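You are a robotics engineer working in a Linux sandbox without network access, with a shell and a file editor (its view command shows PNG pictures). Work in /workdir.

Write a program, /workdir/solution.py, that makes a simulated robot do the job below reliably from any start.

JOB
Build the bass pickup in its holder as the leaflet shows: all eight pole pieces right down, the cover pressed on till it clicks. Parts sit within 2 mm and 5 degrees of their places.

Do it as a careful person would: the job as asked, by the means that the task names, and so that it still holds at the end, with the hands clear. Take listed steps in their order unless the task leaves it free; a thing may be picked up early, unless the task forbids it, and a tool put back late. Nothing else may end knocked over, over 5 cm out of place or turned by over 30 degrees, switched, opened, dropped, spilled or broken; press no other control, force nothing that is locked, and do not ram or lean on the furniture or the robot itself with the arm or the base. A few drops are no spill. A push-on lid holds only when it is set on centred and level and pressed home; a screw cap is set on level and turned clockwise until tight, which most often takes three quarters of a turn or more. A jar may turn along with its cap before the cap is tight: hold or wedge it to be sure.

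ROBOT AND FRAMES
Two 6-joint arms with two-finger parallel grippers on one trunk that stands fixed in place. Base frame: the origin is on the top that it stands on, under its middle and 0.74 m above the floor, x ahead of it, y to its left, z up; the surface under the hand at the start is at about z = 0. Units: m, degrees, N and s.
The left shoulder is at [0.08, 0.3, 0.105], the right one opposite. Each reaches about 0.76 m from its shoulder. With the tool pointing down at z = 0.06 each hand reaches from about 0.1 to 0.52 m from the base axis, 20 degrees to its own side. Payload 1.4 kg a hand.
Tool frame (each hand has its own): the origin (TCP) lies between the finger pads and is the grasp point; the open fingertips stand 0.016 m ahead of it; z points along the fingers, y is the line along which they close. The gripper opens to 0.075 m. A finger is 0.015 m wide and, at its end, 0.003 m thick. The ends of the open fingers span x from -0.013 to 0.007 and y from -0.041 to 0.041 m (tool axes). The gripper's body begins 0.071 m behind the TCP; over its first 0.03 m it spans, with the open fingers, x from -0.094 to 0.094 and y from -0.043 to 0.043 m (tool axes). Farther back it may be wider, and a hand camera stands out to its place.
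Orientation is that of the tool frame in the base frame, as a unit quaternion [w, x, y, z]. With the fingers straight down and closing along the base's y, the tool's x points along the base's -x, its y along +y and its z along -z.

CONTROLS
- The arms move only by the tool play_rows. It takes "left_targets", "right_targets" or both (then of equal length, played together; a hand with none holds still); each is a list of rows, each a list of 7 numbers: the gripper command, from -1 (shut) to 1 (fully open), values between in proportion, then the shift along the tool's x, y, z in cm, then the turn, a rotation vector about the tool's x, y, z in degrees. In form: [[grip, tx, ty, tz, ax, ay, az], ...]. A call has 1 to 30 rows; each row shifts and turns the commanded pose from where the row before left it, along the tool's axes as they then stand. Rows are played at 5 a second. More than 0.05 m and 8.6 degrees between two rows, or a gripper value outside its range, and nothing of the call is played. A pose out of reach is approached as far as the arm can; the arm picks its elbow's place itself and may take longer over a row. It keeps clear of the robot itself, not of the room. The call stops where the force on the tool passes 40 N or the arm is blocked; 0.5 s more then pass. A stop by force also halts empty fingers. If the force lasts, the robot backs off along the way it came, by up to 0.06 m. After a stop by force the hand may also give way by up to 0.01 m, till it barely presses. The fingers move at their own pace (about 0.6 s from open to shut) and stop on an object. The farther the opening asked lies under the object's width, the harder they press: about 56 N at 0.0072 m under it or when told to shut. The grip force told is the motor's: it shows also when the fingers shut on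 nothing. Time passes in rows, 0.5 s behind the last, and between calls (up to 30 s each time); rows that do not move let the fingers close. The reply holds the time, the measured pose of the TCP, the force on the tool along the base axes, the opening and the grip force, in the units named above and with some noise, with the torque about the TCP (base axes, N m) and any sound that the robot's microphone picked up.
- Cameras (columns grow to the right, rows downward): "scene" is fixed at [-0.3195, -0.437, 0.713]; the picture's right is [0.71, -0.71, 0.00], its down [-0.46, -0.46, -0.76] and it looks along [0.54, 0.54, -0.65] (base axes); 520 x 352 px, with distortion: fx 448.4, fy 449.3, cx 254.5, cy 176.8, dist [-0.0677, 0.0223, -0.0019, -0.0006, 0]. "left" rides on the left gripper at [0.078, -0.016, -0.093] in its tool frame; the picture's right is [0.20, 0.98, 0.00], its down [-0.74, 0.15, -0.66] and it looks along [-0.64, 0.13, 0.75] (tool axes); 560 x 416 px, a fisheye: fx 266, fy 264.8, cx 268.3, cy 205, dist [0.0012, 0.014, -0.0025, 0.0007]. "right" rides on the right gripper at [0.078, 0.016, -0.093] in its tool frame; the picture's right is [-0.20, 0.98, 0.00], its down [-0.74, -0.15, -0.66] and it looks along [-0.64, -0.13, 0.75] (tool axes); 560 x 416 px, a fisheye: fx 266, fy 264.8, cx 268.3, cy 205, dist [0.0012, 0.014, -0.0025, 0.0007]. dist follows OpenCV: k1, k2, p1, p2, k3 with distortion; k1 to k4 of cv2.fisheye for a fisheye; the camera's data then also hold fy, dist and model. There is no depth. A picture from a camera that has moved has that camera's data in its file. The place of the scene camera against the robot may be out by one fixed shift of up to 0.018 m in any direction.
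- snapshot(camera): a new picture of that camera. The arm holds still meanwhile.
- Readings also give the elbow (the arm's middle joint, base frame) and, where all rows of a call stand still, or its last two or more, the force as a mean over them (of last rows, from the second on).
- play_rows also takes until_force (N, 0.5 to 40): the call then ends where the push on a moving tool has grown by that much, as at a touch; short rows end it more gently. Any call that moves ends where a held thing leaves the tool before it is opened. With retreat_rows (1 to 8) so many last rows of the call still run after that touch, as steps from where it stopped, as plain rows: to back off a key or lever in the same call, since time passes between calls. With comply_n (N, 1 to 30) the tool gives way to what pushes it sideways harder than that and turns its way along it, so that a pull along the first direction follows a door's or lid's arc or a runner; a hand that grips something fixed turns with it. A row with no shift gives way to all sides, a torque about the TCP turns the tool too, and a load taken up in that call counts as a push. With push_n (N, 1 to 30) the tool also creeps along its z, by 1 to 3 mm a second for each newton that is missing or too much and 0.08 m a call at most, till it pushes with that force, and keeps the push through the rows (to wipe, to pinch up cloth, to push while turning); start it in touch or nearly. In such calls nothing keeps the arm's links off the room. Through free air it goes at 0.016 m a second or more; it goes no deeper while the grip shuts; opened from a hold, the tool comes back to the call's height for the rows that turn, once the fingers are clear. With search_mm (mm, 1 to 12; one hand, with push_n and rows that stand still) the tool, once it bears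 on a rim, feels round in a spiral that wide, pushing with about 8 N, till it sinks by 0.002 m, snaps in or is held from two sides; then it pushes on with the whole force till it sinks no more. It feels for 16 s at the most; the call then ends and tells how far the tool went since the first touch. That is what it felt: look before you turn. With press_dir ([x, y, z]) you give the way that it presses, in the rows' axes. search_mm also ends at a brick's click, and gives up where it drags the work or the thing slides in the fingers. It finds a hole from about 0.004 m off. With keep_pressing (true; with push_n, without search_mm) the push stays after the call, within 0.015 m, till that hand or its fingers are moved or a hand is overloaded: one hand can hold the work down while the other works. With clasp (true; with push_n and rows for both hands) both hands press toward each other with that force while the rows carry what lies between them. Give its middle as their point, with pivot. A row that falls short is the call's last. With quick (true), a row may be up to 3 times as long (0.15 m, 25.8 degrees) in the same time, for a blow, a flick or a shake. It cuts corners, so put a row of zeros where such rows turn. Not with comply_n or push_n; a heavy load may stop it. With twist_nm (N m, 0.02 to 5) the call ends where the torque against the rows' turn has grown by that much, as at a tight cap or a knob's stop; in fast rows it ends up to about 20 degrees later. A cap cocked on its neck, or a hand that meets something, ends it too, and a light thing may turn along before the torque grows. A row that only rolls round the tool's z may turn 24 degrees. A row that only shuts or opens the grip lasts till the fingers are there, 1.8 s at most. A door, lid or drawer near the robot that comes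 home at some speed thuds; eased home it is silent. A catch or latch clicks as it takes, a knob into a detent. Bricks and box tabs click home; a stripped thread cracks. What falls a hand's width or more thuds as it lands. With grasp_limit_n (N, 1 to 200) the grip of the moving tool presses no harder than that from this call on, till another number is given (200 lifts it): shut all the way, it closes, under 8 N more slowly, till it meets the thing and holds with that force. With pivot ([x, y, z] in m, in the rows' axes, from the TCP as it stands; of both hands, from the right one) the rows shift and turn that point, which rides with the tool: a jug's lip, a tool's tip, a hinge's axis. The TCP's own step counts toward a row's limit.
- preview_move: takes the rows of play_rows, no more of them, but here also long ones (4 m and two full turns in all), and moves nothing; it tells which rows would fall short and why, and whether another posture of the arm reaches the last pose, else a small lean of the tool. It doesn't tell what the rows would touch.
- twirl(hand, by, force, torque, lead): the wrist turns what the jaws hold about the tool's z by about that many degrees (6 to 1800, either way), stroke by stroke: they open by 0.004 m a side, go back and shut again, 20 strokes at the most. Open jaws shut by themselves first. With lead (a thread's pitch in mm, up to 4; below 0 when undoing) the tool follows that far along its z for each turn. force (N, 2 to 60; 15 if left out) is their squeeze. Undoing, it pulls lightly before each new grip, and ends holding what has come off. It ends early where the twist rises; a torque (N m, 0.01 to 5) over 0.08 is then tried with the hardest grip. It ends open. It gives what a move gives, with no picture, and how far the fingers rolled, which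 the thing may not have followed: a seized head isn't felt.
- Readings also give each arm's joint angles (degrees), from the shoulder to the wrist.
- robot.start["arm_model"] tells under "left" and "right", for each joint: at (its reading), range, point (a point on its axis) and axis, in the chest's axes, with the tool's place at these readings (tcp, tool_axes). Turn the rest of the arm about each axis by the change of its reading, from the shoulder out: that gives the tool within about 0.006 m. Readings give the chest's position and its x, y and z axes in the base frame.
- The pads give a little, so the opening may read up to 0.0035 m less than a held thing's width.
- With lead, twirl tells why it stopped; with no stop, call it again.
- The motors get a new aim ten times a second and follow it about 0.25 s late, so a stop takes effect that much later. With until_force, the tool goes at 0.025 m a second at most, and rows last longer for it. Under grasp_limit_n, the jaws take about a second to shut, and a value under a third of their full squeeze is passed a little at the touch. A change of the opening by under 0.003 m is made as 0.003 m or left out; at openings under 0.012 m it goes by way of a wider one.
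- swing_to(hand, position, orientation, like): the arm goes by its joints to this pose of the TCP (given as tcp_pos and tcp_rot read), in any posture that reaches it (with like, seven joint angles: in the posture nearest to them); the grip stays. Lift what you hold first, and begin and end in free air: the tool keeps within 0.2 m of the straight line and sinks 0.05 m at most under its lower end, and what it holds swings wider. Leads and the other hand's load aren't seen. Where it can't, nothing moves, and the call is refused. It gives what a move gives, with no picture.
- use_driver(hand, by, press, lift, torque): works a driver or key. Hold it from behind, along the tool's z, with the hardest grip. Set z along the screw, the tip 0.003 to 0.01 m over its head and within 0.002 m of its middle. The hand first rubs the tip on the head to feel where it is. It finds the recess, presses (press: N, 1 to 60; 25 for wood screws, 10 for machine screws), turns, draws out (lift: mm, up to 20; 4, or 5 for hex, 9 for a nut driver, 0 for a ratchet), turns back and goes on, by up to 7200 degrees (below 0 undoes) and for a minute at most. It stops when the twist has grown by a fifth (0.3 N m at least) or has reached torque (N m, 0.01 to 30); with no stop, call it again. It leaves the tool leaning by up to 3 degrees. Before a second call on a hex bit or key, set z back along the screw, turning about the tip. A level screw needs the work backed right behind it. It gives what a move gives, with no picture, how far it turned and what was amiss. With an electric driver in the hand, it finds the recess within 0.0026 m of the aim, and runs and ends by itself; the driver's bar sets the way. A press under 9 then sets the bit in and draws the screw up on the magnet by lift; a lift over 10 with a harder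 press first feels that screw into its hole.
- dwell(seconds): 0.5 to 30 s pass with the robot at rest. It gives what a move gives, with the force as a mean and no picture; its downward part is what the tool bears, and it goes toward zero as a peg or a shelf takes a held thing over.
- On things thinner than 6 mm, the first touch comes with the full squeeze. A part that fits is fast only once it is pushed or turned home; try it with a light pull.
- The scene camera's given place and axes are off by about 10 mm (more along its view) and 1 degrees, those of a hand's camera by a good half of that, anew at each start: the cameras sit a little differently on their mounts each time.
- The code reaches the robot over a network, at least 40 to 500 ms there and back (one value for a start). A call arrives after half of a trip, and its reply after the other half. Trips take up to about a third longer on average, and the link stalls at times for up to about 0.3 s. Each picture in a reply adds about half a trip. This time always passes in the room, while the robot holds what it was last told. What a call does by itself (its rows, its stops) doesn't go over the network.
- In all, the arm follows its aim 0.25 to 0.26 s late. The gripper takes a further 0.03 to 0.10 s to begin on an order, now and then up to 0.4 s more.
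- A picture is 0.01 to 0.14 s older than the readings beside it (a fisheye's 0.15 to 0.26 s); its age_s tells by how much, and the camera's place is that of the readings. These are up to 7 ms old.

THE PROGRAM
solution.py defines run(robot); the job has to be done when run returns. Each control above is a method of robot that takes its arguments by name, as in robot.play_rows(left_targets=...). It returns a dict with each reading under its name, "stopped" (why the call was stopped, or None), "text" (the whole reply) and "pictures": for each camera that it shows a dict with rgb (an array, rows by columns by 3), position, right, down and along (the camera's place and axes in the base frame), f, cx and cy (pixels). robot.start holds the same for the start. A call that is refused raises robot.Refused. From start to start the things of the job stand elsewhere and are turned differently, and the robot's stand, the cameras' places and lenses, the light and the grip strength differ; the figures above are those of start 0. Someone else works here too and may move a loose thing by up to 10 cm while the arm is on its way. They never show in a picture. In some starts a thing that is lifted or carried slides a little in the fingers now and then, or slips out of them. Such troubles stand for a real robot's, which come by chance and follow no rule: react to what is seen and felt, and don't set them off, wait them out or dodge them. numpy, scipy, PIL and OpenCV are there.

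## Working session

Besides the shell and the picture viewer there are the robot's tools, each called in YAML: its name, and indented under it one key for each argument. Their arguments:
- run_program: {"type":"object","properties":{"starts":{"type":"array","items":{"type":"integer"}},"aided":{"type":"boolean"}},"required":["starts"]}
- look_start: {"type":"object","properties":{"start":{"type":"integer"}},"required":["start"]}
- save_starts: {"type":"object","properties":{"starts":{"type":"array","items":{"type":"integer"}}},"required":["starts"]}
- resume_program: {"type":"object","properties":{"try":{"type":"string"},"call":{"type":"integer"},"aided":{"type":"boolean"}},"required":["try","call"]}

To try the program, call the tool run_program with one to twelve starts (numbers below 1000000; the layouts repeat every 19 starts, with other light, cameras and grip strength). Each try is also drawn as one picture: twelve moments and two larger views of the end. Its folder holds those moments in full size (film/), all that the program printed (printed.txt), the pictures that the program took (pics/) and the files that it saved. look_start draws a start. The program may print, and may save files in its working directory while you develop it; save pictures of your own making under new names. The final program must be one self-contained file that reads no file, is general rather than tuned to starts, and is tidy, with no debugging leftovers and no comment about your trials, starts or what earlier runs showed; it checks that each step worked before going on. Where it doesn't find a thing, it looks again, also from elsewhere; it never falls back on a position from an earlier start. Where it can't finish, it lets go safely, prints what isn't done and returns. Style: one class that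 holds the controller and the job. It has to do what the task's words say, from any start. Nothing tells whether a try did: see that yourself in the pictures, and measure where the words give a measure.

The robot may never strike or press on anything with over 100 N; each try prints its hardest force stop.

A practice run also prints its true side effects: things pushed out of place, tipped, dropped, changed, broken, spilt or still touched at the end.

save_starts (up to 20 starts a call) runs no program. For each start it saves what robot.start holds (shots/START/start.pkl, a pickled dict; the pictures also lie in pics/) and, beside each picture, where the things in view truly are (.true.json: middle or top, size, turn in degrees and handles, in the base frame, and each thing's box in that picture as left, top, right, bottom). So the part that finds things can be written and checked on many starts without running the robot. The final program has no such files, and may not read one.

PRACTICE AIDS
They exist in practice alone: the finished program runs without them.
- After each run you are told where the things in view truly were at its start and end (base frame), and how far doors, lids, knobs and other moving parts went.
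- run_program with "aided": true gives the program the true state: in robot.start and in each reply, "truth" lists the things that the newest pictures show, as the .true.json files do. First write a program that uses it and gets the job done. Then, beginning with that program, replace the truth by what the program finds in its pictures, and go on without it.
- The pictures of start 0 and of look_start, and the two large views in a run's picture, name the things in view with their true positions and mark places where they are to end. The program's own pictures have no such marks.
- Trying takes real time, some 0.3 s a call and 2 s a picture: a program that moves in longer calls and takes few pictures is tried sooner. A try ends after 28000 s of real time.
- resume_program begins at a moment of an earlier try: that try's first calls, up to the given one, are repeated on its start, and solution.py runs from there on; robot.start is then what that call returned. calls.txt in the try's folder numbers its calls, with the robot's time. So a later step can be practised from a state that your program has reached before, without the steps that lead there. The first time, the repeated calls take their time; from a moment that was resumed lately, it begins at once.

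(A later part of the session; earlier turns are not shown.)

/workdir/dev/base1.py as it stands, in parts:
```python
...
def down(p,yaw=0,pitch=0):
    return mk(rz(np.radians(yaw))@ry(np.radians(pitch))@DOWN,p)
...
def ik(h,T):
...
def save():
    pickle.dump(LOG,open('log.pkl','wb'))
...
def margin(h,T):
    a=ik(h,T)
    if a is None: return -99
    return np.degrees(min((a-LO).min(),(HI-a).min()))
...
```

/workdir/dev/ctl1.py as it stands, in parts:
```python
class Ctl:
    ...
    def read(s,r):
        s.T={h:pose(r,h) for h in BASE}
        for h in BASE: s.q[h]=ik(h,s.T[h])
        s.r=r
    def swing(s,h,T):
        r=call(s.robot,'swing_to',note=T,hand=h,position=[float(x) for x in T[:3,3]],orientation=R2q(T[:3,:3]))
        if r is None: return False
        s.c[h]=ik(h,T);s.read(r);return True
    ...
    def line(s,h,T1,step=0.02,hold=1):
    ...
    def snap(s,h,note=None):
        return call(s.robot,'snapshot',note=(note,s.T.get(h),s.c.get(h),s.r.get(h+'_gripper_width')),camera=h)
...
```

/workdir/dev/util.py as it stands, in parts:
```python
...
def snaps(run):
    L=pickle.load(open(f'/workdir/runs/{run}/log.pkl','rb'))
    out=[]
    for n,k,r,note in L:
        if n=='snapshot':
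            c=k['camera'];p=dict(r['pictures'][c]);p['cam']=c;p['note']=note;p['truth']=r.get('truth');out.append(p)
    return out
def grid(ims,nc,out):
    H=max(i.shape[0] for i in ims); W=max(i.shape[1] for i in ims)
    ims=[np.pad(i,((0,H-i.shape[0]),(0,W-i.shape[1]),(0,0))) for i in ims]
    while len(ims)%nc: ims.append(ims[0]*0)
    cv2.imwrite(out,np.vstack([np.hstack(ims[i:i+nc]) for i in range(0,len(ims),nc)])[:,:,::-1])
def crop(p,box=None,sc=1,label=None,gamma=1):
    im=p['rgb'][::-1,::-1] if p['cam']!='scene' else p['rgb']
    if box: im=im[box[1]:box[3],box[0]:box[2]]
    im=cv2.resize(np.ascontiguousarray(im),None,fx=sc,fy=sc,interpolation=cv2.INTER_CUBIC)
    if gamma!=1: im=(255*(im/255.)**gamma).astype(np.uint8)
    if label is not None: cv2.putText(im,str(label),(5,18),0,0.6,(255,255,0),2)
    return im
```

View /workdir/tmp/a.png

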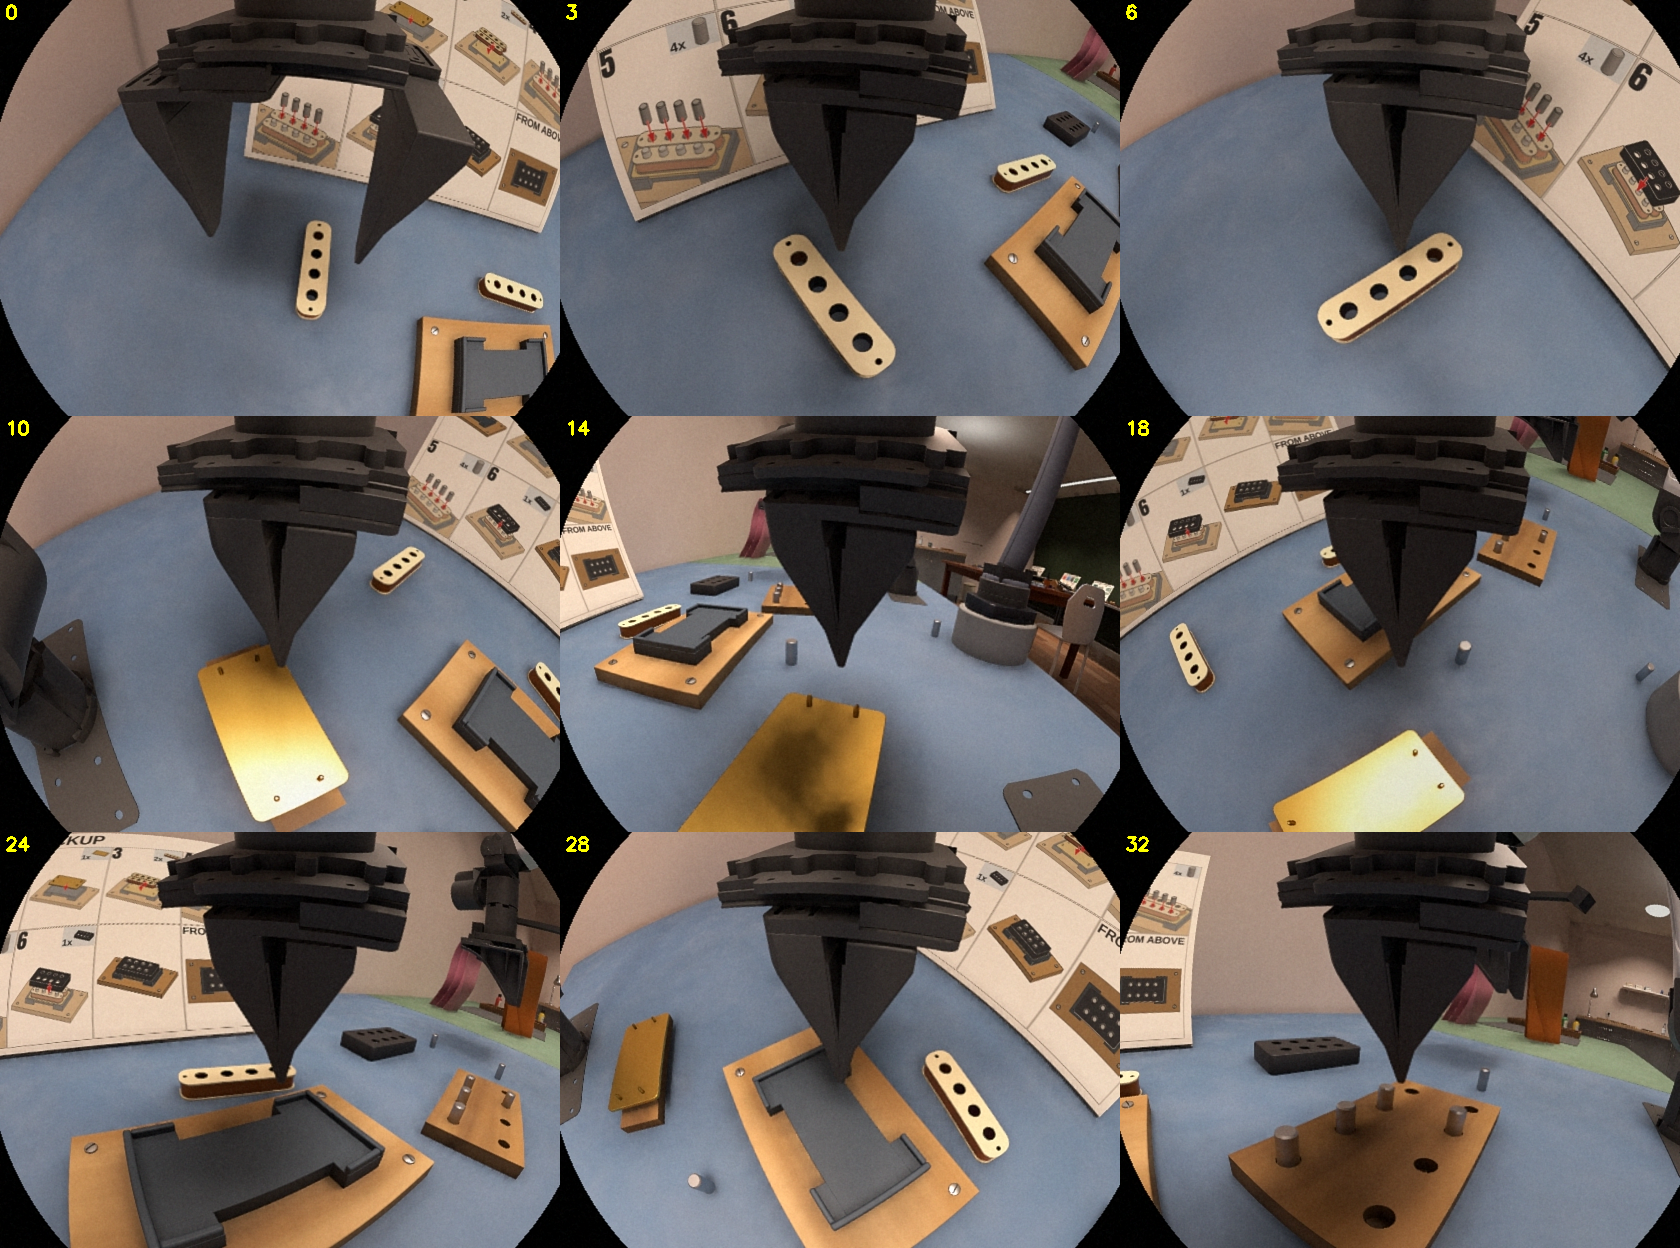

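```bash
cd /workdir; cat dev/base1.py dev/ctl1.py > solution.py; cat >> solution.py <<'E'
VIEWS=[(0.33,0.29,0.12,0,0,1),(0.24,0.37,0.13,70,0,0.3),(0.24,0.25,0.14,-90,0,-0.4),(0.17,0.08,0.12,-100,0,-1),(0.32,0.06,0.12,-45,-10,-1),(0.33,0.12,0.10,-100,-15,-1)]
def run1(robot):
    C=Ctl(robot)
    for h,s in (('left',1),('right',-1)):
        C.swing(h,down([0.33,0.33*s,0.12]))
    for h,s in (('left',1),('right',-1)):
        for x,y,z,yaw,pit,g in VIEWS:
            T=down([x,y*s,z],yaw*s,pit)
            C.g[h]=g
            C.line(h,T,hold=3)
            print(h,margin(h,T).round(1),(1000*(C.T[h][:3,3]-T[:3,3])).round(1),np.degrees(C.q[h]-ik(h,T)).round(2),C.r[h+'_gripper_width'])
            C.snap(h,'view')
        C.line(h,down([0.28,0.36*s,0.14]))
def run(robot):
    try: run1(robot)
    finally: save()
E
python3 - <<'E'
exec(open('/workdir/solution.py').read())
for x,y,z,yaw,pit,g in VIEWS:
    T=down([x,y,z],yaw,pit);print(margin('left',T),np.degrees(ik('left',T)))
E
```

```text
12.974204272420723 [ -1.8241   9.1488   5.8254 -14.9742  -0.       1.8241]
10.483257051872197 [ 29.7205 -10.3839  22.8672 -12.4833  -0.      40.2795]
7.144058481096204 [-27.5746 -15.006   24.1501  -9.1441  -0.     -62.4254]
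13.690526512528287 [-68.7584   2.264   13.4265 -15.6905  -0.     -31.2416]
19.75541357149641 [-42.7993  18.4046  -6.642  -21.7554  -0.3821  -2.1673]
22.33020418224068 [-33.6026   9.794    8.4127 -24.3302 -13.7194 -65.6601]
```

run_program:
  starts: [0,1,2,3,4,5,6,7,8,9]
  aided: true

```text
start 0: the program ran to its end; ended at 62 s after 30 calls; force stops 0; side effects: none; picture: runs/007_start0/film.png
truly, at the start (base frame, m): pickup baseplate middle [0.235, 0.295, 0.023], turned -91.0 degrees; pickup coil middle [0.364, 0.169, 0.007], turned 85.0 degrees; pickup coil middle [0.108, 0.126, 0.007], turned -102.0 degrees; pole piece middle [0.193, -0.04, 0.011], turned 88.0 degrees; pole piece middle [0.168, -0.002, 0.011], turned -46.0 degrees; pole piece middle [0.207, -0.166, 0.015], turned -88.0 degrees; pole piece middle [0.097, -0.164, 0.011], turned 66.0 degrees; pole piece middle [0.372, 0.062, 0.011], turned 72.0 degrees; pole piece middle [0.25, -0.128, 0.015], turned -88.0 degrees; pole piece middle [0.355, -0.028, 0.011], turned 70.0 degrees; pole piece middle [0.253, -0.2, 0.015], turned -88.0 degrees; pickup cover middle [0.361, -0.147, 0.009], turned -93.0 degrees; plate rest middle [0.235, 0.295, 0.009], turned -91.0 degrees; pole block middle [0.229, -0.147, 0.006], turned -88.0 degrees; leaflet middle [0.515, -0.021, 0.133], turned -88.0 degrees
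truly, at the end (base frame, m): pickup baseplate middle [0.235, 0.295, 0.023], turned -91.0 degrees; pickup coil middle [0.364, 0.169, 0.007], turned 85.0 degrees; pickup coil middle [0.108, 0.126, 0.007], turned -102.0 degrees; pole piece middle [0.193, -0.04, 0.011], turned 88.0 degrees; pole piece middle [0.168, -0.002, 0.011], turned -46.0 degrees; pole piece middle [0.207, -0.166, 0.015], turned -88.0 degrees; pole piece middle [0.097, -0.164, 0.011], turned 66.0 degrees; pole piece middle [0.372, 0.062, 0.011], turned 72.0 degrees; pole piece middle [0.25, -0.128, 0.015], turned -88.0 degrees; pole piece middle [0.355, -0.028, 0.011], turned 70.0 degrees; pole piece middle [0.253, -0.2, 0.015], turned -88.0 degrees; pickup cover middle [0.361, -0.147, 0.009], turned -93.0 degrees; plate rest middle [0.235, 0.295, 0.009], turned -91.0 degrees; pole block middle [0.229, -0.147, 0.006], turned -88.0 degrees; leaflet middle [0.515, -0.021, 0.133], turned -88.0 degrees
left 13.0 [ 0.3 -1.  -1.9] [-0.03  0.39  0.03 -0.09 -0.35 -0.2 ] 0.075
left 10.5 [-1.5  2.4  0.3] [ 0.42 -0.18  0.01 -0.03  0.36 -0.63] 0.049
left 7.1 [-0.5 -0.5  1.6] [-0.03 -0.44 -0.11  0.15 -0.25 -0.38] 0.023
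left 13.7 [-2.6 -0.2 -5.1] [-0.52  0.29  0.92 -0.74 -0.04  0.22] 0.0
left 19.8 [-1.1  3.6 -2.6] [ 0.13 -0.43  1.16 -0.39  0.41  0.14] 0.0
left 22.3 [-0.8  0.9 -1.1] [ 0.02 -0.03  0.28 -0.04  0.06  0.05] 0.0
right 13.0 [ 1.4  2.3 -1.2] [ 0.37  0.22 -0.01 -0.33  0.11 -0.25] 0.075
right 10.5 [-0.3 -0.3  1. ] [ 0.23  0.02 -0.29  0.31 -0.46 -0.28] 0.049
right 7.1 [-1.1 -0.8  1.3] [-0.22 -0.56  0.05  0.21  0.21  0.38] 0.023
right 13.7 [-0.5 -0.7 -4.5] [-0.02  0.16  0.9  -0.73  0.11  0.  ] 0.0
right 19.8 [ 2.8  0.6 -2.6] [-0.07  0.63 -0.25 -0.3  -0.39 -0.16] 0.0
right 22.3 [-0.1 -2.  -0.8] [-0.18  0.04  0.13  0.16 -0.19  0.13] 0.0

start 1: the program ran to its end; ended at 66 s after 30 calls; force stops 0; side effects: none; picture: runs/007_start1/film.png
truly, at the start (base frame, m): pickup baseplate middle [0.191, 0.207, 0.023], turned -102.0 degrees; pickup coil middle [0.397, 0.042, 0.007], turned -100.0 degrees; pickup coil middle [0.392, 0.258, 0.007], turned -175.0 degrees; pole piece middle [0.245, -0.145, 0.015], turned -79.0 degrees; pole piece middle [0.387, -0.259, 0.011], turned 53.0 degrees; pole piece middle [0.274, -0.065, 0.015], turned -79.0 degrees; pole piece middle [0.281, -0.101, 0.015], turned -79.0 degrees; pole piece middle [0.288, -0.136, 0.015], turned -79.0 degrees; pole piece middle [0.275, -0.252, 0.011], turned -150.0 degrees; pickup cover middle [0.415, -0.157, 0.009], turned -92.0 degrees; leaflet middle [0.605, 0.152, 0.133], turned -92.0 degrees; pole block middle [0.263, -0.123, 0.006], turned -79.0 degrees; plate rest middle [0.191, 0.207, 0.009], turned -102.0 degrees
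truly, at the end (base frame, m): pickup baseplate middle [0.191, 0.207, 0.023], turned -102.0 degrees; pickup coil middle [0.397, 0.042, 0.007], turned -100.0 degrees; pickup coil middle [0.392, 0.258, 0.007], turned -175.0 degrees; pole piece middle [0.22, 0.082, 0.011], turned -113.0 degrees; pole piece middle [0.067, -0.026, 0.011], turned 3.0 degrees; pole piece middle [0.245, -0.145, 0.015], turned -79.0 degrees; pole piece middle [0.387, -0.259, 0.011], turned 53.0 degrees; pole piece middle [0.274, -0.065, 0.015], turned -79.0 degrees; pole piece middle [0.281, -0.101, 0.015], turned -79.0 degrees; pole piece middle [0.288, -0.136, 0.015], turned -79.0 degrees; pole piece middle [0.275, -0.252, 0.011], turned -150.0 degrees; pickup cover middle [0.415, -0.157, 0.009], turned -92.0 degrees; plate rest middle [0.191, 0.207, 0.009], turned -102.0 degrees; pole block middle [0.263, -0.123, 0.006], turned -79.0 degrees; leaflet middle [0.605, 0.152, 0.133], turned -92.0 degrees
left 13.0 [-0.8 -0.9 -1.1] [-0.25 -0.16  0.43 -0.27  0.11  0.13] 0.075
left 10.5 [-1.5  0.9 -0.2] [-0.04 -0.35  0.24 -0.06  0.59  0.09] 0.049
left 7.1 [-1.4 -0.4  0.7] [ 0.05 -0.78  0.29 -0.1  -0.43 -0.21] 0.023
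left 13.7 [ 0.   0.3 -3.7] [ 0.01  0.54  0.38 -0.3   0.03  0.02] 0.0
left 19.8 [-0.5  1.8 -1.2] [ 0.08 -0.12  0.44 -0.06  0.19  0.06] 0.0
left 22.3 [-0.9  0.4 -0.6] [-0.04 -0.11  0.26 -0.07  0.04  0.13] 0.0
right 13.0 [ 0.4  0.9 -0.9] [ 0.14 -0.22  0.4  -0.53  0.1   0.09] 0.075
right 10.5 [-2.3 -0.7  2.2] [-0.03 -0.3  -0.31  0.67 -0.57 -0.02] 0.049
right 7.1 [-2.9 -0.7  1.5] [-0.02 -0.43 -0.06  0.7   0.29  0.18] 0.023
right 13.7 [-0.7  1.4 -3.5] [ 0.04  0.49  0.29 -0.53  0.33 -0.06] 0.0
right 19.8 [ 0.5 -0.4 -1.6] [-0.07 -0.13  0.54 -0.55 -0.1  -0.08] 0.0
right 22.3 [-1.9 -1.7  0.5] [-0.12 -0.09 -0.03  0.63  0.11  0.07] 0.0

start 2: the program ran to its end; ended at 59 s after 30 calls; force stops 0; side effects: none; picture: runs/007_start2/film.png
truly, at the start (base frame, m): pickup baseplate middle [0.197, 0.218, 0.023], turned -112.0 degrees; pickup coil middle [0.4, 0.178, 0.007], turned -46.0 degrees; pickup coil middle [0.416, 0.016, 0.007], turned -92.0 degrees; pole piece middle [0.211, -0.093, 0.011], turned 28.0 degrees; pole piece middle [0.173, -0.027, 0.011], turned -35.0 degrees; pole piece middle [0.208, -0.207, 0.011], turned 153.0 degrees; pole piece middle [0.319, -0.319, 0.011], turned -43.0 degrees; pole piece middle [0.319, -0.126, 0.015], turned -90.0 degrees; pole piece middle [0.319, -0.162, 0.015], turned -90.0 degrees; pole piece middle [0.368, -0.23, 0.011], turned -91.0 degrees; pole piece middle [0.235, -0.174, 0.011], turned 82.0 degrees; pickup cover middle [0.418, -0.189, 0.009], turned -93.0 degrees; pole block middle [0.297, -0.18, 0.006], turned -90.0 degrees; plate rest middle [0.197, 0.218, 0.009], turned -112.0 degrees; leaflet middle [0.599, -0.06, 0.133], turned -81.0 degrees
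truly, at the end (base frame, m): pickup baseplate middle [0.197, 0.218, 0.023], turned -112.0 degrees; pickup coil middle [0.4, 0.178, 0.007], turned -46.0 degrees; pickup coil middle [0.416, 0.016, 0.007], turned -92.0 degrees; pole piece middle [0.211, -0.093, 0.011], turned 28.0 degrees; pole piece middle [0.173, -0.027, 0.011], turned -35.0 degrees; pole piece middle [0.208, -0.207, 0.011], turned 153.0 degrees; pole piece middle [0.319, -0.319, 0.011], turned -43.0 degrees; pole piece middle [0.319, -0.126, 0.015], turned -90.0 degrees; pole piece middle [0.319, -0.162, 0.015], turned -90.0 degrees; pole piece middle [0.368, -0.23, 0.011], turned -91.0 degrees; pole piece middle [0.235, -0.174, 0.011], turned 82.0 degrees; pickup cover middle [0.418, -0.189, 0.009], turned -93.0 degrees; plate rest middle [0.197, 0.218, 0.009], turned -112.0 degrees; pole block middle [0.297, -0.18, 0.006], turned -90.0 degrees; leaflet middle [0.599, -0.06, 0.133], turned -81.0 degrees
left 13.0 [-0.4 -0.2 -0.3] [ 0.15  0.22 -0.13  0.24 -0.35 -0.15] 0.0751
left 10.5 [-1.9  1.4  1.1] [ 0.2  -0.48  0.05  0.13  0.49 -0.15] 0.049
left 7.1 [-0.5 -0.8  1.3] [-0.01 -0.1  -0.28  0.23 -0.29  0.18] 0.0229
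left 13.7 [-2.3  1.5 -3. ] [-0.38  0.09  0.69 -0.16  0.03  0.15] 0.0
left 19.8 [ 2.1  0.7 -2.7] [ 0.17  0.27  0.26 -0.48  0.23 -0.29] 0.0
left 22.3 [-1.2 -0.2 -0.9] [-0.24 -0.03  0.24 -0.07  0.19  0.15] 0.0
right 13.0 [0.5 0.  0. ] [ 0.04  0.22 -0.23  0.13 -0.11 -0.15] 0.0751
right 10.5 [-1.5 -0.5  0.4] [ 0.02 -0.09 -0.05  0.29 -0.45 -0.07] 0.049
right 7.1 [-2.1 -0.7  1.4] [ 0.06 -0.68  0.14  0.32  0.07  0.1 ] 0.0229
right 13.7 [-2.6  1.5 -3.2] [ 0.42  0.68  0.08 -0.15  0.33 -0.28] 0.0
right 19.8 [ 0.1 -0.1 -2. ] [ 0.    0.2   0.19 -0.17 -0.1  -0.15] 0.0
right 22.3 [-2.3 -0.6 -2.3] [ 0.15 -0.03  0.55 -0.07 -0.02 -0.03] 0.0

start 3: the program ran to its end; ended at 60 s after 30 calls; force stops 0; side effects: none; picture: runs/007_start3/film.png
truly, at the start (base frame, m): pickup baseplate middle [0.184, 0.355, 0.023], turned -81.0 degrees; pickup coil middle [0.443, 0.218, 0.007], turned -90.0 degrees; pickup coil middle [0.181, 0.186, 0.007], turned 19.0 degrees; pole piece middle [0.299, 0.115, 0.011], turned -152.0 degrees; pole piece middle [0.187, 0.131, 0.011], turned 52.0 degrees; pole piece middle [0.223, 0.009, 0.011], turned -146.0 degrees; pole piece middle [0.087, 0.006, 0.011], turned -166.0 degrees; pole piece middle [0.227, 0.139, 0.011], turned 63.0 degrees; pole piece middle [0.319, 0.038, 0.015], turned -90.0 degrees; pole piece middle [0.46, 0.099, 0.011], turned -80.0 degrees; pole piece middle [0.319, -0.034, 0.015], turned -90.0 degrees; pickup cover middle [0.44, 0.001, 0.009], turned -109.0 degrees; leaflet middle [0.606, 0.161, 0.133], turned -89.0 degrees; plate rest middle [0.184, 0.355, 0.009], turned -81.0 degrees; pole block middle [0.297, 0.02, 0.006], turned -90.0 degrees
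truly, at the end (base frame, m): pickup baseplate middle [0.184, 0.355, 0.023], turned -81.0 degrees; pickup coil middle [0.443, 0.218, 0.007], turned -90.0 degrees; pickup coil middle [0.181, 0.186, 0.007], turned 19.0 degrees; pole piece middle [0.299, 0.115, 0.011], turned -152.0 degrees; pole piece middle [0.187, 0.131, 0.011], turned 52.0 degrees; pole piece middle [0.223, 0.009, 0.011], turned -146.0 degrees; pole piece middle [0.087, 0.006, 0.011], turned -166.0 degrees; pole piece middle [0.227, 0.139, 0.011], turned 63.0 degrees; pole piece middle [0.319, 0.038, 0.015], turned -90.0 degrees; pole piece middle [0.46, 0.099, 0.011], turned -80.0 degrees; pole piece middle [0.319, -0.034, 0.015], turned -90.0 degrees; pickup cover middle [0.44, 0.001, 0.009], turned -109.0 degrees; plate rest middle [0.184, 0.355, 0.009], turned -81.0 degrees; pole block middle [0.297, 0.02, 0.006], turned -90.0 degrees; leaflet middle [0.606, 0.161, 0.133], turned -89.0 degrees
left 13.0 [ 1.3 -1.5 -1.7] [-0.18  0.19  0.14 -0.46 -0.23 -0.05] 0.0751
left 10.5 [-1.5  0.3  1.5] [ 0.09 -0.34 -0.11  0.35  0.24 -0.04] 0.049
left 7.1 [-1.4 -0.2  1.2] [-0.25 -0.25 -0.09  0.34  0.    0.09] 0.0229
left 13.7 [-1.3 -1.3 -3.3] [-0.32  0.38  0.38 -0.54 -0.07  0.18] 0.0
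left 19.8 [ 0.7  0.6 -2.6] [ 0.12  0.22  0.3  -0.3   0.08  0.04] 0.0
left 22.3 [-0.7  0.7 -1. ] [-0.15  0.15  0.04  0.13  0.37  0.28] 0.0
right 13.0 [-1.3  1.1 -0.3] [ 0.12 -0.17  0.29 -0.01  0.23  0.11] 0.0751
right 10.5 [-0.8 -1.   0.6] [ 0.   -0.45  0.12 -0.08 -0.5  -0.3 ] 0.049
right 7.1 [-1.  -0.1  0.6] [-0.11 -0.68  0.27 -0.1   0.28  0.27] 0.0229
right 13.7 [-0.8  0.4 -3.1] [ 0.09  0.53  0.22 -0.2   0.18  0.05] 0.0
right 19.8 [-0.2 -1.5 -3.5] [-0.13  0.28  0.43 -0.13 -0.06 -0.02] 0.0
right 22.3 [-0.2 -2.1 -1.3] [-0.26 -0.05  0.35 -0.03 -0.04  0.2 ] 0.0

start 4: the program ran to its end; ended at 58 s after 30 calls; force stops 0; side effects: none; picture: runs/007_start4/film.png
truly, at the start (base frame, m): pickup baseplate middle [0.222, 0.286, 0.023], turned -77.0 degrees; pickup coil middle [0.237, 0.459, 0.007], turned -146.0 degrees; pickup coil middle [0.427, 0.184, 0.007], turned -26.0 degrees; pole piece middle [0.233, 0.01, 0.011], turned 36.0 degrees; pole piece middle [0.33, 0.013, 0.011], turned 47.0 degrees; pole piece middle [0.271, -0.114, 0.015], turned -104.0 degrees; pole piece middle [0.129, -0.147, 0.011], turned -74.0 degrees; pole piece middle [0.33, -0.055, 0.015], turned -104.0 degrees; pole piece middle [0.322, -0.09, 0.015], turned -104.0 degrees; pole piece middle [0.313, -0.125, 0.015], turned -104.0 degrees; pole piece middle [0.305, -0.16, 0.015], turned -104.0 degrees; pickup cover middle [0.409, -0.041, 0.009], turned -81.0 degrees; leaflet middle [0.602, 0.234, 0.133], turned -91.0 degrees; plate rest middle [0.222, 0.286, 0.009], turned -77.0 degrees; pole block middle [0.296, -0.102, 0.006], turned -104.0 degrees
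truly, at the end (base frame, m): pickup baseplate middle [0.222, 0.286, 0.023], turned -77.0 degrees; pickup coil middle [0.237, 0.459, 0.007], turned -146.0 degrees; pickup coil middle [0.427, 0.184, 0.007], turned -26.0 degrees; pole piece middle [0.233, 0.01, 0.011], turned 36.0 degrees; pole piece middle [0.33, 0.013, 0.011], turned 47.0 degrees; pole piece middle [0.271, -0.114, 0.015], turned -104.0 degrees; pole piece middle [0.129, -0.147, 0.011], turned -74.0 degrees; pole piece middle [0.33, -0.055, 0.015], turned -104.0 degrees; pole piece middle [0.322, -0.09, 0.015], turned -104.0 degrees; pole piece middle [0.313, -0.125, 0.015], turned -104.0 degrees; pole piece middle [0.305, -0.16, 0.015], turned -104.0 degrees; pickup cover middle [0.409, -0.041, 0.009], turned -81.0 degrees; plate rest middle [0.222, 0.286, 0.009], turned -77.0 degrees; pole block middle [0.296, -0.102, 0.006], turned -104.0 degrees; leaflet middle [0.602, 0.234, 0.133], turned -91.0 degrees
left 13.0 [-1.1 -0.7 -0.1] [-0.1  -0.03  0.09  0.16 -0.12 -0.13] 0.075
left 10.5 [-1.5  1.   1.4] [ 0.05 -0.22 -0.2   0.35  0.47 -0.16] 0.049
left 7.1 [-1.5 -1.1  0.5] [-0.13 -0.4   0.09  0.08 -0.43 -0.03] 0.0221
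left 13.7 [-1.1 -0.7 -3.6] [-0.08  0.8   0.08 -0.12 -0.26  0.26] 0.0
left 19.8 [ 1.3  1.9 -2.5] [ 0.2   0.34  0.12 -0.02  0.35 -0.07] 0.0
left 22.3 [-0.3  2.7 -1.2] [ 0.17 -0.22  0.53 -0.19  0.39  0.15] 0.0
right 13.0 [ 0.   1.3 -1. ] [ 0.19 -0.09  0.32 -0.34  0.11 -0.08] 0.075
right 10.5 [-1.8  0.4  1.8] [ 0.18 -0.24 -0.25  0.64 -0.45 -0.24] 0.049
right 7.1 [-2.3 -0.2  0.7] [-0.12 -0.45  0.09  0.38  0.47  0.28] 0.023
right 13.7 [-1.   2.2 -3.3] [ 0.15  0.87 -0.11 -0.25  0.29 -0.33] 0.0
right 19.8 [ 1.2 -0.7 -2.5] [-0.08  0.47 -0.06 -0.01 -0.24  0.2 ] 0.0
right 22.3 [-1.6 -0.1 -1.1] [ 0.33  0.04  0.19  0.07 -0.38 -0.3 ] 0.0

start 5: the program ran to its end; ended at 68 s after 30 calls; force stops 0; side effects: none; picture: runs/007_start5/film.png
truly, at the start (base frame, m): pickup baseplate middle [0.299, 0.353, 0.023], turned -93.0 degrees; pickup coil middle [0.152, 0.275, 0.007], turned -107.0 degrees; pickup coil middle [0.422, 0.183, 0.007], turned -92.0 degrees; pole piece middle [0.181, -0.05, 0.011], turned 6.0 degrees; pole piece middle [0.115, -0.176, 0.011], turned 150.0 degrees; pole piece middle [0.32, -0.035, 0.015], turned -99.0 degrees; pole piece middle [0.315, -0.07, 0.015], turned -99.0 degrees; pole piece middle [0.309, -0.106, 0.015], turned -99.0 degrees; pole piece middle [0.303, -0.141, 0.015], turned -99.0 degrees; pickup cover middle [0.441, -0.077, 0.009], turned -85.0 degrees; plate rest middle [0.299, 0.353, 0.009], turned -93.0 degrees; pole block middle [0.29, -0.084, 0.006], turned -99.0 degrees; leaflet middle [0.602, 0.016, 0.133], turned -92.0 degrees
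truly, at the end (base frame, m): pickup baseplate middle [0.299, 0.353, 0.023], turned -93.0 degrees; pickup coil middle [0.152, 0.275, 0.007], turned -107.0 degrees; pickup coil middle [0.422, 0.183, 0.007], turned -92.0 degrees; pole piece middle [0.133, -0.005, 0.011], turned 99.0 degrees; pole piece middle [0.271, -0.063, 0.015], turned -99.0 degrees; pole piece middle [0.181, -0.05, 0.011], turned 6.0 degrees; pole piece middle [0.115, -0.176, 0.011], turned 150.0 degrees; pole piece middle [0.32, -0.035, 0.015], turned -99.0 degrees; pole piece middle [0.315, -0.07, 0.015], turned -99.0 degrees; pole piece middle [0.309, -0.106, 0.015], turned -99.0 degrees; pole piece middle [0.303, -0.141, 0.015], turned -99.0 degrees; pickup cover middle [0.441, -0.077, 0.009], turned -85.0 degrees; plate rest middle [0.299, 0.353, 0.009], turned -93.0 degrees; pole block middle [0.29, -0.084, 0.006], turned -99.0 degrees
left 13.0 [ 0.1 -0.6 -0.5] [-0.15  0.35 -0.23  0.23 -0.01 -0.19] 0.0749
left 10.5 [-0.7  1.1  0.6] [-0.15 -0.36  0.03 -0.08  0.61 -0.05] 0.049
left 7.1 [-2.4 -1.  -0.3] [-0.11 -0.52  0.35 -0.02 -0.54  0.27] 0.0231
left 13.7 [-1.8 -0.6 -3. ] [-0.44  0.46  0.28 -0.24  0.07  0.3 ] 0.0
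left 19.8 [-1.6  2.5 -1.5] [ 0.01 -0.17  0.58  0.11  0.21 -0.12] 0.0
left 22.3 [-1.1 -0.1 -0.8] [-0.26 -0.16  0.37 -0.22  0.27  0.18] 0.0
right 13.0 [-0.7  0.9 -1.8] [ 0.27  0.29  0.15  0.02 -0.1   0.07] 0.0749
right 10.5 [-0.9 -1.4  0.8] [ 0.02 -0.28 -0.06  0.05 -0.6  -0.06] 0.049
right 7.1 [-2.2  0.6  1. ] [ 0.06 -0.65  0.14  0.17  0.46 -0.06] 0.0231
right 13.7 [-1.4 -0.5 -3.7] [ 0.28  0.37  0.56 -0.31 -0.03 -0.05] 0.0
right 19.8 [-0.9 -0.9 -2.4] [ 0.08  0.19  0.29  0.02 -0.25 -0.22] 0.0
right 22.3 [-1.4  0.1 -1.4] [ 0.2   0.07  0.23 -0.01 -0.11 -0.1 ] 0.0

start 6: the program ran to its end; ended at 67 s after 30 calls; force stops 0; side effects: none; picture: runs/007_start6/film.png
truly, at the start (base frame, m): pickup baseplate middle [0.198, 0.212, 0.023], turned -82.0 degrees; pickup coil middle [0.152, 0.052, 0.007], turned 23.0 degrees; pickup coil middle [0.401, 0.152, 0.007], turned 3.0 degrees; pole piece middle [0.207, -0.109, 0.011], turned 25.0 degrees; pole piece middle [0.17, -0.176, 0.011], turned 133.0 degrees; pole piece middle [0.269, -0.222, 0.015], turned -94.0 degrees; pole piece middle [0.329, -0.319, 0.011], turned 96.0 degrees; pole piece middle [0.317, -0.153, 0.015], turned -94.0 degrees; pole piece middle [0.44, -0.044, 0.011], turned -12.0 degrees; pole piece middle [0.326, -0.102, 0.011], turned 60.0 degrees; pole piece middle [0.31, -0.261, 0.015], turned -94.0 degrees; pickup cover middle [0.42, -0.142, 0.009], turned -93.0 degrees; pole block middle [0.292, -0.205, 0.006], turned -94.0 degrees; plate rest middle [0.198, 0.212, 0.009], turned -82.0 degrees; leaflet middle [0.605, 0.027, 0.133], turned -85.0 degrees
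truly, at the end (base frame, m): pickup baseplate middle [0.198, 0.212, 0.023], turned -82.0 degrees; pickup coil middle [0.152, 0.052, 0.007], turned 23.0 degrees; pickup coil middle [0.401, 0.152, 0.007], turned 3.0 degrees; pole piece middle [0.207, -0.109, 0.011], turned 25.0 degrees; pole piece middle [0.17, -0.176, 0.011], turned 133.0 degrees; pole piece middle [0.269, -0.222, 0.015], turned -94.0 degrees; pole piece middle [0.329, -0.319, 0.011], turned 96.0 degrees; pole piece middle [0.317, -0.153, 0.015], turned -94.0 degrees; pole piece middle [0.44, -0.044, 0.011], turned -12.0 degrees; pole piece middle [0.326, -0.102, 0.011], turned 60.0 degrees; pole piece middle [0.31, -0.261, 0.015], turned -94.0 degrees; pickup cover middle [0.42, -0.142, 0.009], turned -93.0 degrees; pole block middle [0.292, -0.205, 0.006], turned -94.0 degrees; plate rest middle [0.198, 0.212, 0.009], turned -82.0 degrees
left 13.0 [-0.2 -2.5 -0.2] [-0.37  0.08 -0.02  0.05 -0.23  0.14] 0.075
left 10.5 [-0.6  0.2  1.3] [-0.23 -0.26 -0.16  0.24  0.48  0.28] 0.049
left 7.1 [-1.   0.3  0.9] [ 0.16 -0.7   0.22 -0.03 -0.28 -0.32] 0.023
left 13.7 [-1.6 -0.9 -3.4] [-0.23  0.68  0.14 -0.17 -0.22  0.25] 0.0
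left 19.8 [ 0.6  2.1 -3.2] [ 0.21  0.36  0.26  0.    0.14 -0.32] 0.0
left 22.3 [ 0.3  0.  -1.7] [-0.05  0.14  0.22 -0.29  0.14 -0.03] 0.0
right 13.0 [-1.2  0.8 -1. ] [-0.   -0.05  0.33 -0.05  0.24 -0.22] 0.075
right 10.5 [-1.  -0.8  0.3] [-0.22 -0.2   0.07  0.03 -0.12  0.17] 0.049
right 7.1 [-0.9  0.8  1.2] [ 0.46 -0.51  0.08  0.03 -0.12  0.02] 0.023
right 13.7 [-0.8 -1.5 -2.1] [ 0.08  0.2   0.36  0.05 -0.03  0.06] 0.0
right 19.8 [-1.1 -1.4 -2.4] [ 0.08 -0.03  0.59 -0.16 -0.26  0.04] 0.0
right 22.3 [ 0.  -0.3 -0.5] [ 0.07  0.23 -0.17  0.23 -0.2   0.04] 0.0

start 7: the program ran to its end; ended at 60 s after 30 calls; force stops 0; side effects: none; picture: runs/007_start7/film.png
truly, at the start (base frame, m): pickup baseplate middle [0.265, 0.252, 0.023], turned -103.0 degrees; pickup coil middle [0.196, 0.029, 0.007], turned 106.0 degrees; pickup coil middle [0.396, 0.247, 0.007], turned 62.0 degrees; pole piece middle [0.196, -0.076, 0.011], turned -117.0 degrees; pole piece middle [0.114, -0.03, 0.011], turned -5.0 degrees; pole piece middle [0.115, -0.125, 0.011], turned -146.0 degrees; pole piece middle [0.229, -0.1, 0.011], turned 85.0 degrees; pole piece middle [0.319, -0.126, 0.015], turned -90.0 degrees; pole piece middle [0.357, -0.101, 0.011], turned 5.0 degrees; pole piece middle [0.319, -0.198, 0.015], turned -90.0 degrees; pole piece middle [0.386, -0.307, 0.011], turned -80.0 degrees; pickup cover middle [0.409, -0.133, 0.009], turned -97.0 degrees; plate rest middle [0.265, 0.252, 0.009], turned -103.0 degrees; pole block middle [0.297, -0.18, 0.006], turned -90.0 degrees; leaflet middle [0.603, 0.069, 0.133], turned -83.0 degrees
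truly, at the end (base frame, m): pickup baseplate middle [0.265, 0.252, 0.023], turned -103.0 degrees; pickup coil middle [0.196, 0.029, 0.007], turned 106.0 degrees; pickup coil middle [0.396, 0.247, 0.007], turned 62.0 degrees; pole piece middle [0.196, -0.076, 0.011], turned -117.0 degrees; pole piece middle [0.114, -0.03, 0.011], turned -5.0 degrees; pole piece middle [0.115, -0.125, 0.011], turned -146.0 degrees; pole piece middle [0.229, -0.1, 0.011], turned 85.0 degrees; pole piece middle [0.319, -0.126, 0.015], turned -90.0 degrees; pole piece middle [0.357, -0.101, 0.011], turned 5.0 degrees; pole piece middle [0.319, -0.198, 0.015], turned -90.0 degrees; pole piece middle [0.386, -0.307, 0.011], turned -80.0 degrees; pickup cover middle [0.409, -0.133, 0.009], turned -97.0 degrees; plate rest middle [0.265, 0.252, 0.009], turned -103.0 degrees; pole block middle [0.297, -0.18, 0.006], turned -90.0 degrees; leaflet middle [0.603, 0.069, 0.133], turned -83.0 degrees
left 13.0 [ 0.8 -4.1 -0.3] [-0.68  0.31 -0.28  0.07 -0.23  0.22] 0.075
left 10.5 [-2.7  0.4  1.7] [ 0.16 -0.53 -0.01  0.46  0.35 -0.21] 0.049
left 7.1 [-1.7  1.5  1.6] [ 0.25 -0.88  0.21  0.23 -0.14 -0.42] 0.023
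left 13.7 [-1.6 -1.2 -1.7] [-0.38  0.23  0.16 -0.28 -0.04  0.31] 0.0
left 19.8 [ 2.6  0.5 -2.2] [ 0.25  0.6  -0.3  -0.04  0.16 -0.11] 0.0
left 22.3 [-0.1 -0.5 -0.9] [-0.08  0.49 -0.39  0.32  0.03  0.29] 0.0
right 13.0 [-0.5  1.3 -0.2] [ 0.04 -0.11  0.17 -0.08  0.34 -0.16] 0.075
right 10.5 [-2.  -0.9  0.8] [-0.14 -0.37  0.05  0.24 -0.47 -0.07] 0.049
right 7.1 [-1.5  0.5  1.5] [ 0.06 -0.45 -0.09  0.28  0.32 -0.06] 0.023
right 13.7 [-1.4  0.4 -2.7] [ 0.18  0.16  0.46 -0.44  0.18 -0.21] 0.0
right 19.8 [ 1.1  0.5 -0.5] [ 0.07  0.56 -0.63  0.37 -0.32 -0.2 ] 0.0
right 22.3 [-0.5 -1.2 -2.6] [ 0.03  0.38  0.12  0.13 -0.29  0.12] 0.0

start 8: the program ran to its end; ended at 60 s after 30 calls; force stops 0; side effects: none; picture: runs/007_start8/film.png
truly, at the start (base frame, m): pickup baseplate middle [0.399, 0.248, 0.023], turned -65.0 degrees; pickup coil middle [0.217, 0.107, 0.007], turned 28.0 degrees; pickup coil middle [0.267, 0.224, 0.007], turned -171.0 degrees; pole piece middle [0.317, -0.235, 0.011], turned 135.0 degrees; pole piece middle [0.319, -0.076, 0.015], turned -90.0 degrees; pole piece middle [0.319, -0.148, 0.015], turned -90.0 degrees; pole piece middle [0.319, -0.184, 0.015], turned -90.0 degrees; pickup cover middle [0.415, -0.167, 0.009], turned -90.0 degrees; plate rest middle [0.399, 0.248, 0.009], turned -65.0 degrees; pole block middle [0.297, -0.13, 0.006], turned -90.0 degrees; leaflet middle [0.589, -0.015, 0.133], turned -96.0 degrees
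truly, at the end (base frame, m): pickup baseplate middle [0.399, 0.248, 0.023], turned -65.0 degrees; pickup coil middle [0.217, 0.107, 0.007], turned 28.0 degrees; pickup coil middle [0.267, 0.224, 0.007], turned -171.0 degrees; pole piece middle [0.163, 0.048, 0.011], turned -149.0 degrees; pole piece middle [0.203, -0.024, 0.011], turned -28.0 degrees; pole piece middle [0.206, -0.183, 0.011], turned -14.0 degrees; pole piece middle [0.317, -0.235, 0.011], turned 135.0 degrees; pole piece middle [0.319, -0.076, 0.015], turned -90.0 degrees; pole piece middle [0.241, -0.038, 0.011], turned 170.0 degrees; pole piece middle [0.319, -0.148, 0.015], turned -90.0 degrees; pole piece middle [0.319, -0.184, 0.015], turned -90.0 degrees; pickup cover middle [0.415, -0.167, 0.009], turned -90.0 degrees; plate rest middle [0.399, 0.248, 0.009], turned -65.0 degrees; pole block middle [0.297, -0.13, 0.006], turned -90.0 degrees
left 13.0 [-0.3 -1.9 -1. ] [-0.27  0.27 -0.02  0.09 -0.24 -0.08] 0.075
left 10.5 [-1.3  1.2  0.9] [ 0.07 -0.17 -0.13  0.22  0.47 -0.18] 0.049
left 7.1 [-1.5 -0.2  0.6] [ 0.   -0.52  0.17  0.09 -0.32 -0.16] 0.023
left 13.7 [-2.5 -0.3 -3.9] [-0.51  0.47  0.5  -0.35  0.03  0.53] 0.0
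left 19.8 [ 2.1  2.  -1.5] [ 0.3   0.12  0.18 -0.21  0.35 -0.02] 0.0
left 22.3 [ 0.9  1.5 -1.4] [ 0.23  0.2   0.08 -0.07  0.16  0.  ] 0.0
right 13.0 [ 0.4  1.1 -1.2] [ 0.07  0.2   0.06 -0.15  0.23 -0.07] 0.075
right 10.5 [-2.1 -0.2  0.7] [-0.09 -0.32  0.07  0.26 -0.23  0.45] 0.049
right 7.1 [-1.  -0.7  1.6] [-0.15 -0.33 -0.16  0.41  0.14  0.31] 0.023
right 13.7 [-0.1  0.1 -2.9] [ 0.02  0.37  0.33 -0.34  0.   -0.04] 0.0
right 19.8 [ 2.2 -0.8 -2. ] [-0.19  0.17  0.23 -0.46 -0.29  0.06] 0.0
right 22.3 [-1.  -1.  -1.4] [ 0.12  0.4  -0.18  0.47 -0.35 -0.21] 0.0

start 9: the program ran to its end; ended at 59 s after 30 calls; force stops 0; side effects: none; picture: runs/007_start9/film.png
truly, at the start (base frame, m): pickup baseplate middle [0.276, 0.207, 0.023], turned -68.0 degrees; pickup coil middle [0.381, 0.234, 0.007], turned -44.0 degrees; pickup coil middle [0.206, 0.066, 0.007], turned 48.0 degrees; pole piece middle [0.277, -0.239, 0.015], turned -91.0 degrees; pole piece middle [0.322, -0.203, 0.015], turned -91.0 degrees; pole piece middle [0.321, -0.239, 0.015], turned -91.0 degrees; pole piece middle [0.321, -0.275, 0.015], turned -91.0 degrees; pickup cover middle [0.428, -0.07, 0.009], turned -96.0 degrees; pole block middle [0.3, -0.221, 0.006], turned -91.0 degrees; plate rest middle [0.276, 0.207, 0.009], turned -68.0 degrees; leaflet middle [0.58, 0.076, 0.133], turned -90.0 degrees
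truly, at the end (base frame, m): pickup baseplate middle [0.276, 0.207, 0.023], turned -68.0 degrees; pickup coil middle [0.381, 0.234, 0.007], turned -44.0 degrees; pickup coil middle [0.206, 0.066, 0.007], turned 48.0 degrees; pole piece middle [0.199, 0.002, 0.011], turned -29.0 degrees; pole piece middle [0.212, -0.15, 0.011], turned 102.0 degrees; pole piece middle [0.277, -0.239, 0.015], turned -91.0 degrees; pole piece middle [0.14, -0.251, 0.011], turned 154.0 degrees; pole piece middle [0.213, -0.082, 0.011], turned 1.0 degrees; pole piece middle [0.322, -0.203, 0.015], turned -91.0 degrees; pole piece middle [0.321, -0.239, 0.015], turned -91.0 degrees; pole piece middle [0.321, -0.275, 0.015], turned -91.0 degrees; pickup cover middle [0.428, -0.07, 0.009], turned -96.0 degrees; pole block middle [0.3, -0.221, 0.006], turned -91.0 degrees; plate rest middle [0.276, 0.207, 0.009], turned -68.0 degrees; leaflet middle [0.58, 0.076, 0.133], turned -90.0 degrees
left 13.0 [-0.1 -2.7 -1.5] [-0.47  0.32  0.02 -0.01 -0.13  0.13] 0.075
left 10.5 [-1.2 -0.3  0.7] [-0.05 -0.21 -0.    0.22  0.11 -0.31] 0.049
left 7.1 [-1.1 -0.6  1. ] [-0.23 -0.32 -0.02  0.13 -0.07  0.31] 0.023
left 13.7 [-0.9  0.1 -3.3] [-0.18  0.5   0.32 -0.21  0.03  0.2 ] 0.0
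left 19.8 [ 0.   2.5 -2. ] [ 0.18 -0.15  0.66 -0.25  0.14 -0.4 ] 0.0
left 22.3 [-0.8  1.7 -1.4] [-0.05 -0.11  0.45 -0.12  0.43  0.1 ] 0.0
right 13.0 [-0.4  1.3  0. ] [ 0.23  0.34 -0.32  0.43  0.02 -0.23] 0.075
right 10.5 [-1.4 -1.8  0.1] [-0.41 -0.49  0.29 -0.23 -0.27  0.2 ] 0.049
right 7.1 [-0.4  0.7  0.4] [-0.   -0.61  0.26 -0.26  0.32  0.32] 0.023
right 13.7 [-1.2  0.  -1.6] [ 0.2   0.35  0.07  0.05  0.04 -0.22] 0.0
right 19.8 [-0.4 -0.5 -2.4] [ 0.15  0.53 -0.15  0.32 -0.43 -0.27] 0.0
right 22.3 [ 0.2 -0.8 -0.9] [-0.17  0.2  -0.03  0.11  0.06  0.1 ] 0.0
```

```bash
cd /workdir; sed -i "s/^            print(h,margin.*$//" solution.py; cat > tmp/a1.py <<'E'
exec(open('dev/vis1.py').read())
S=snaps('007_start3')
grid([crop(S[i],label=i,sc=0.85) for i in range(12)],4,'tmp/a.png')
E
python3 tmp/a1.py
```

```text
(no output)
```

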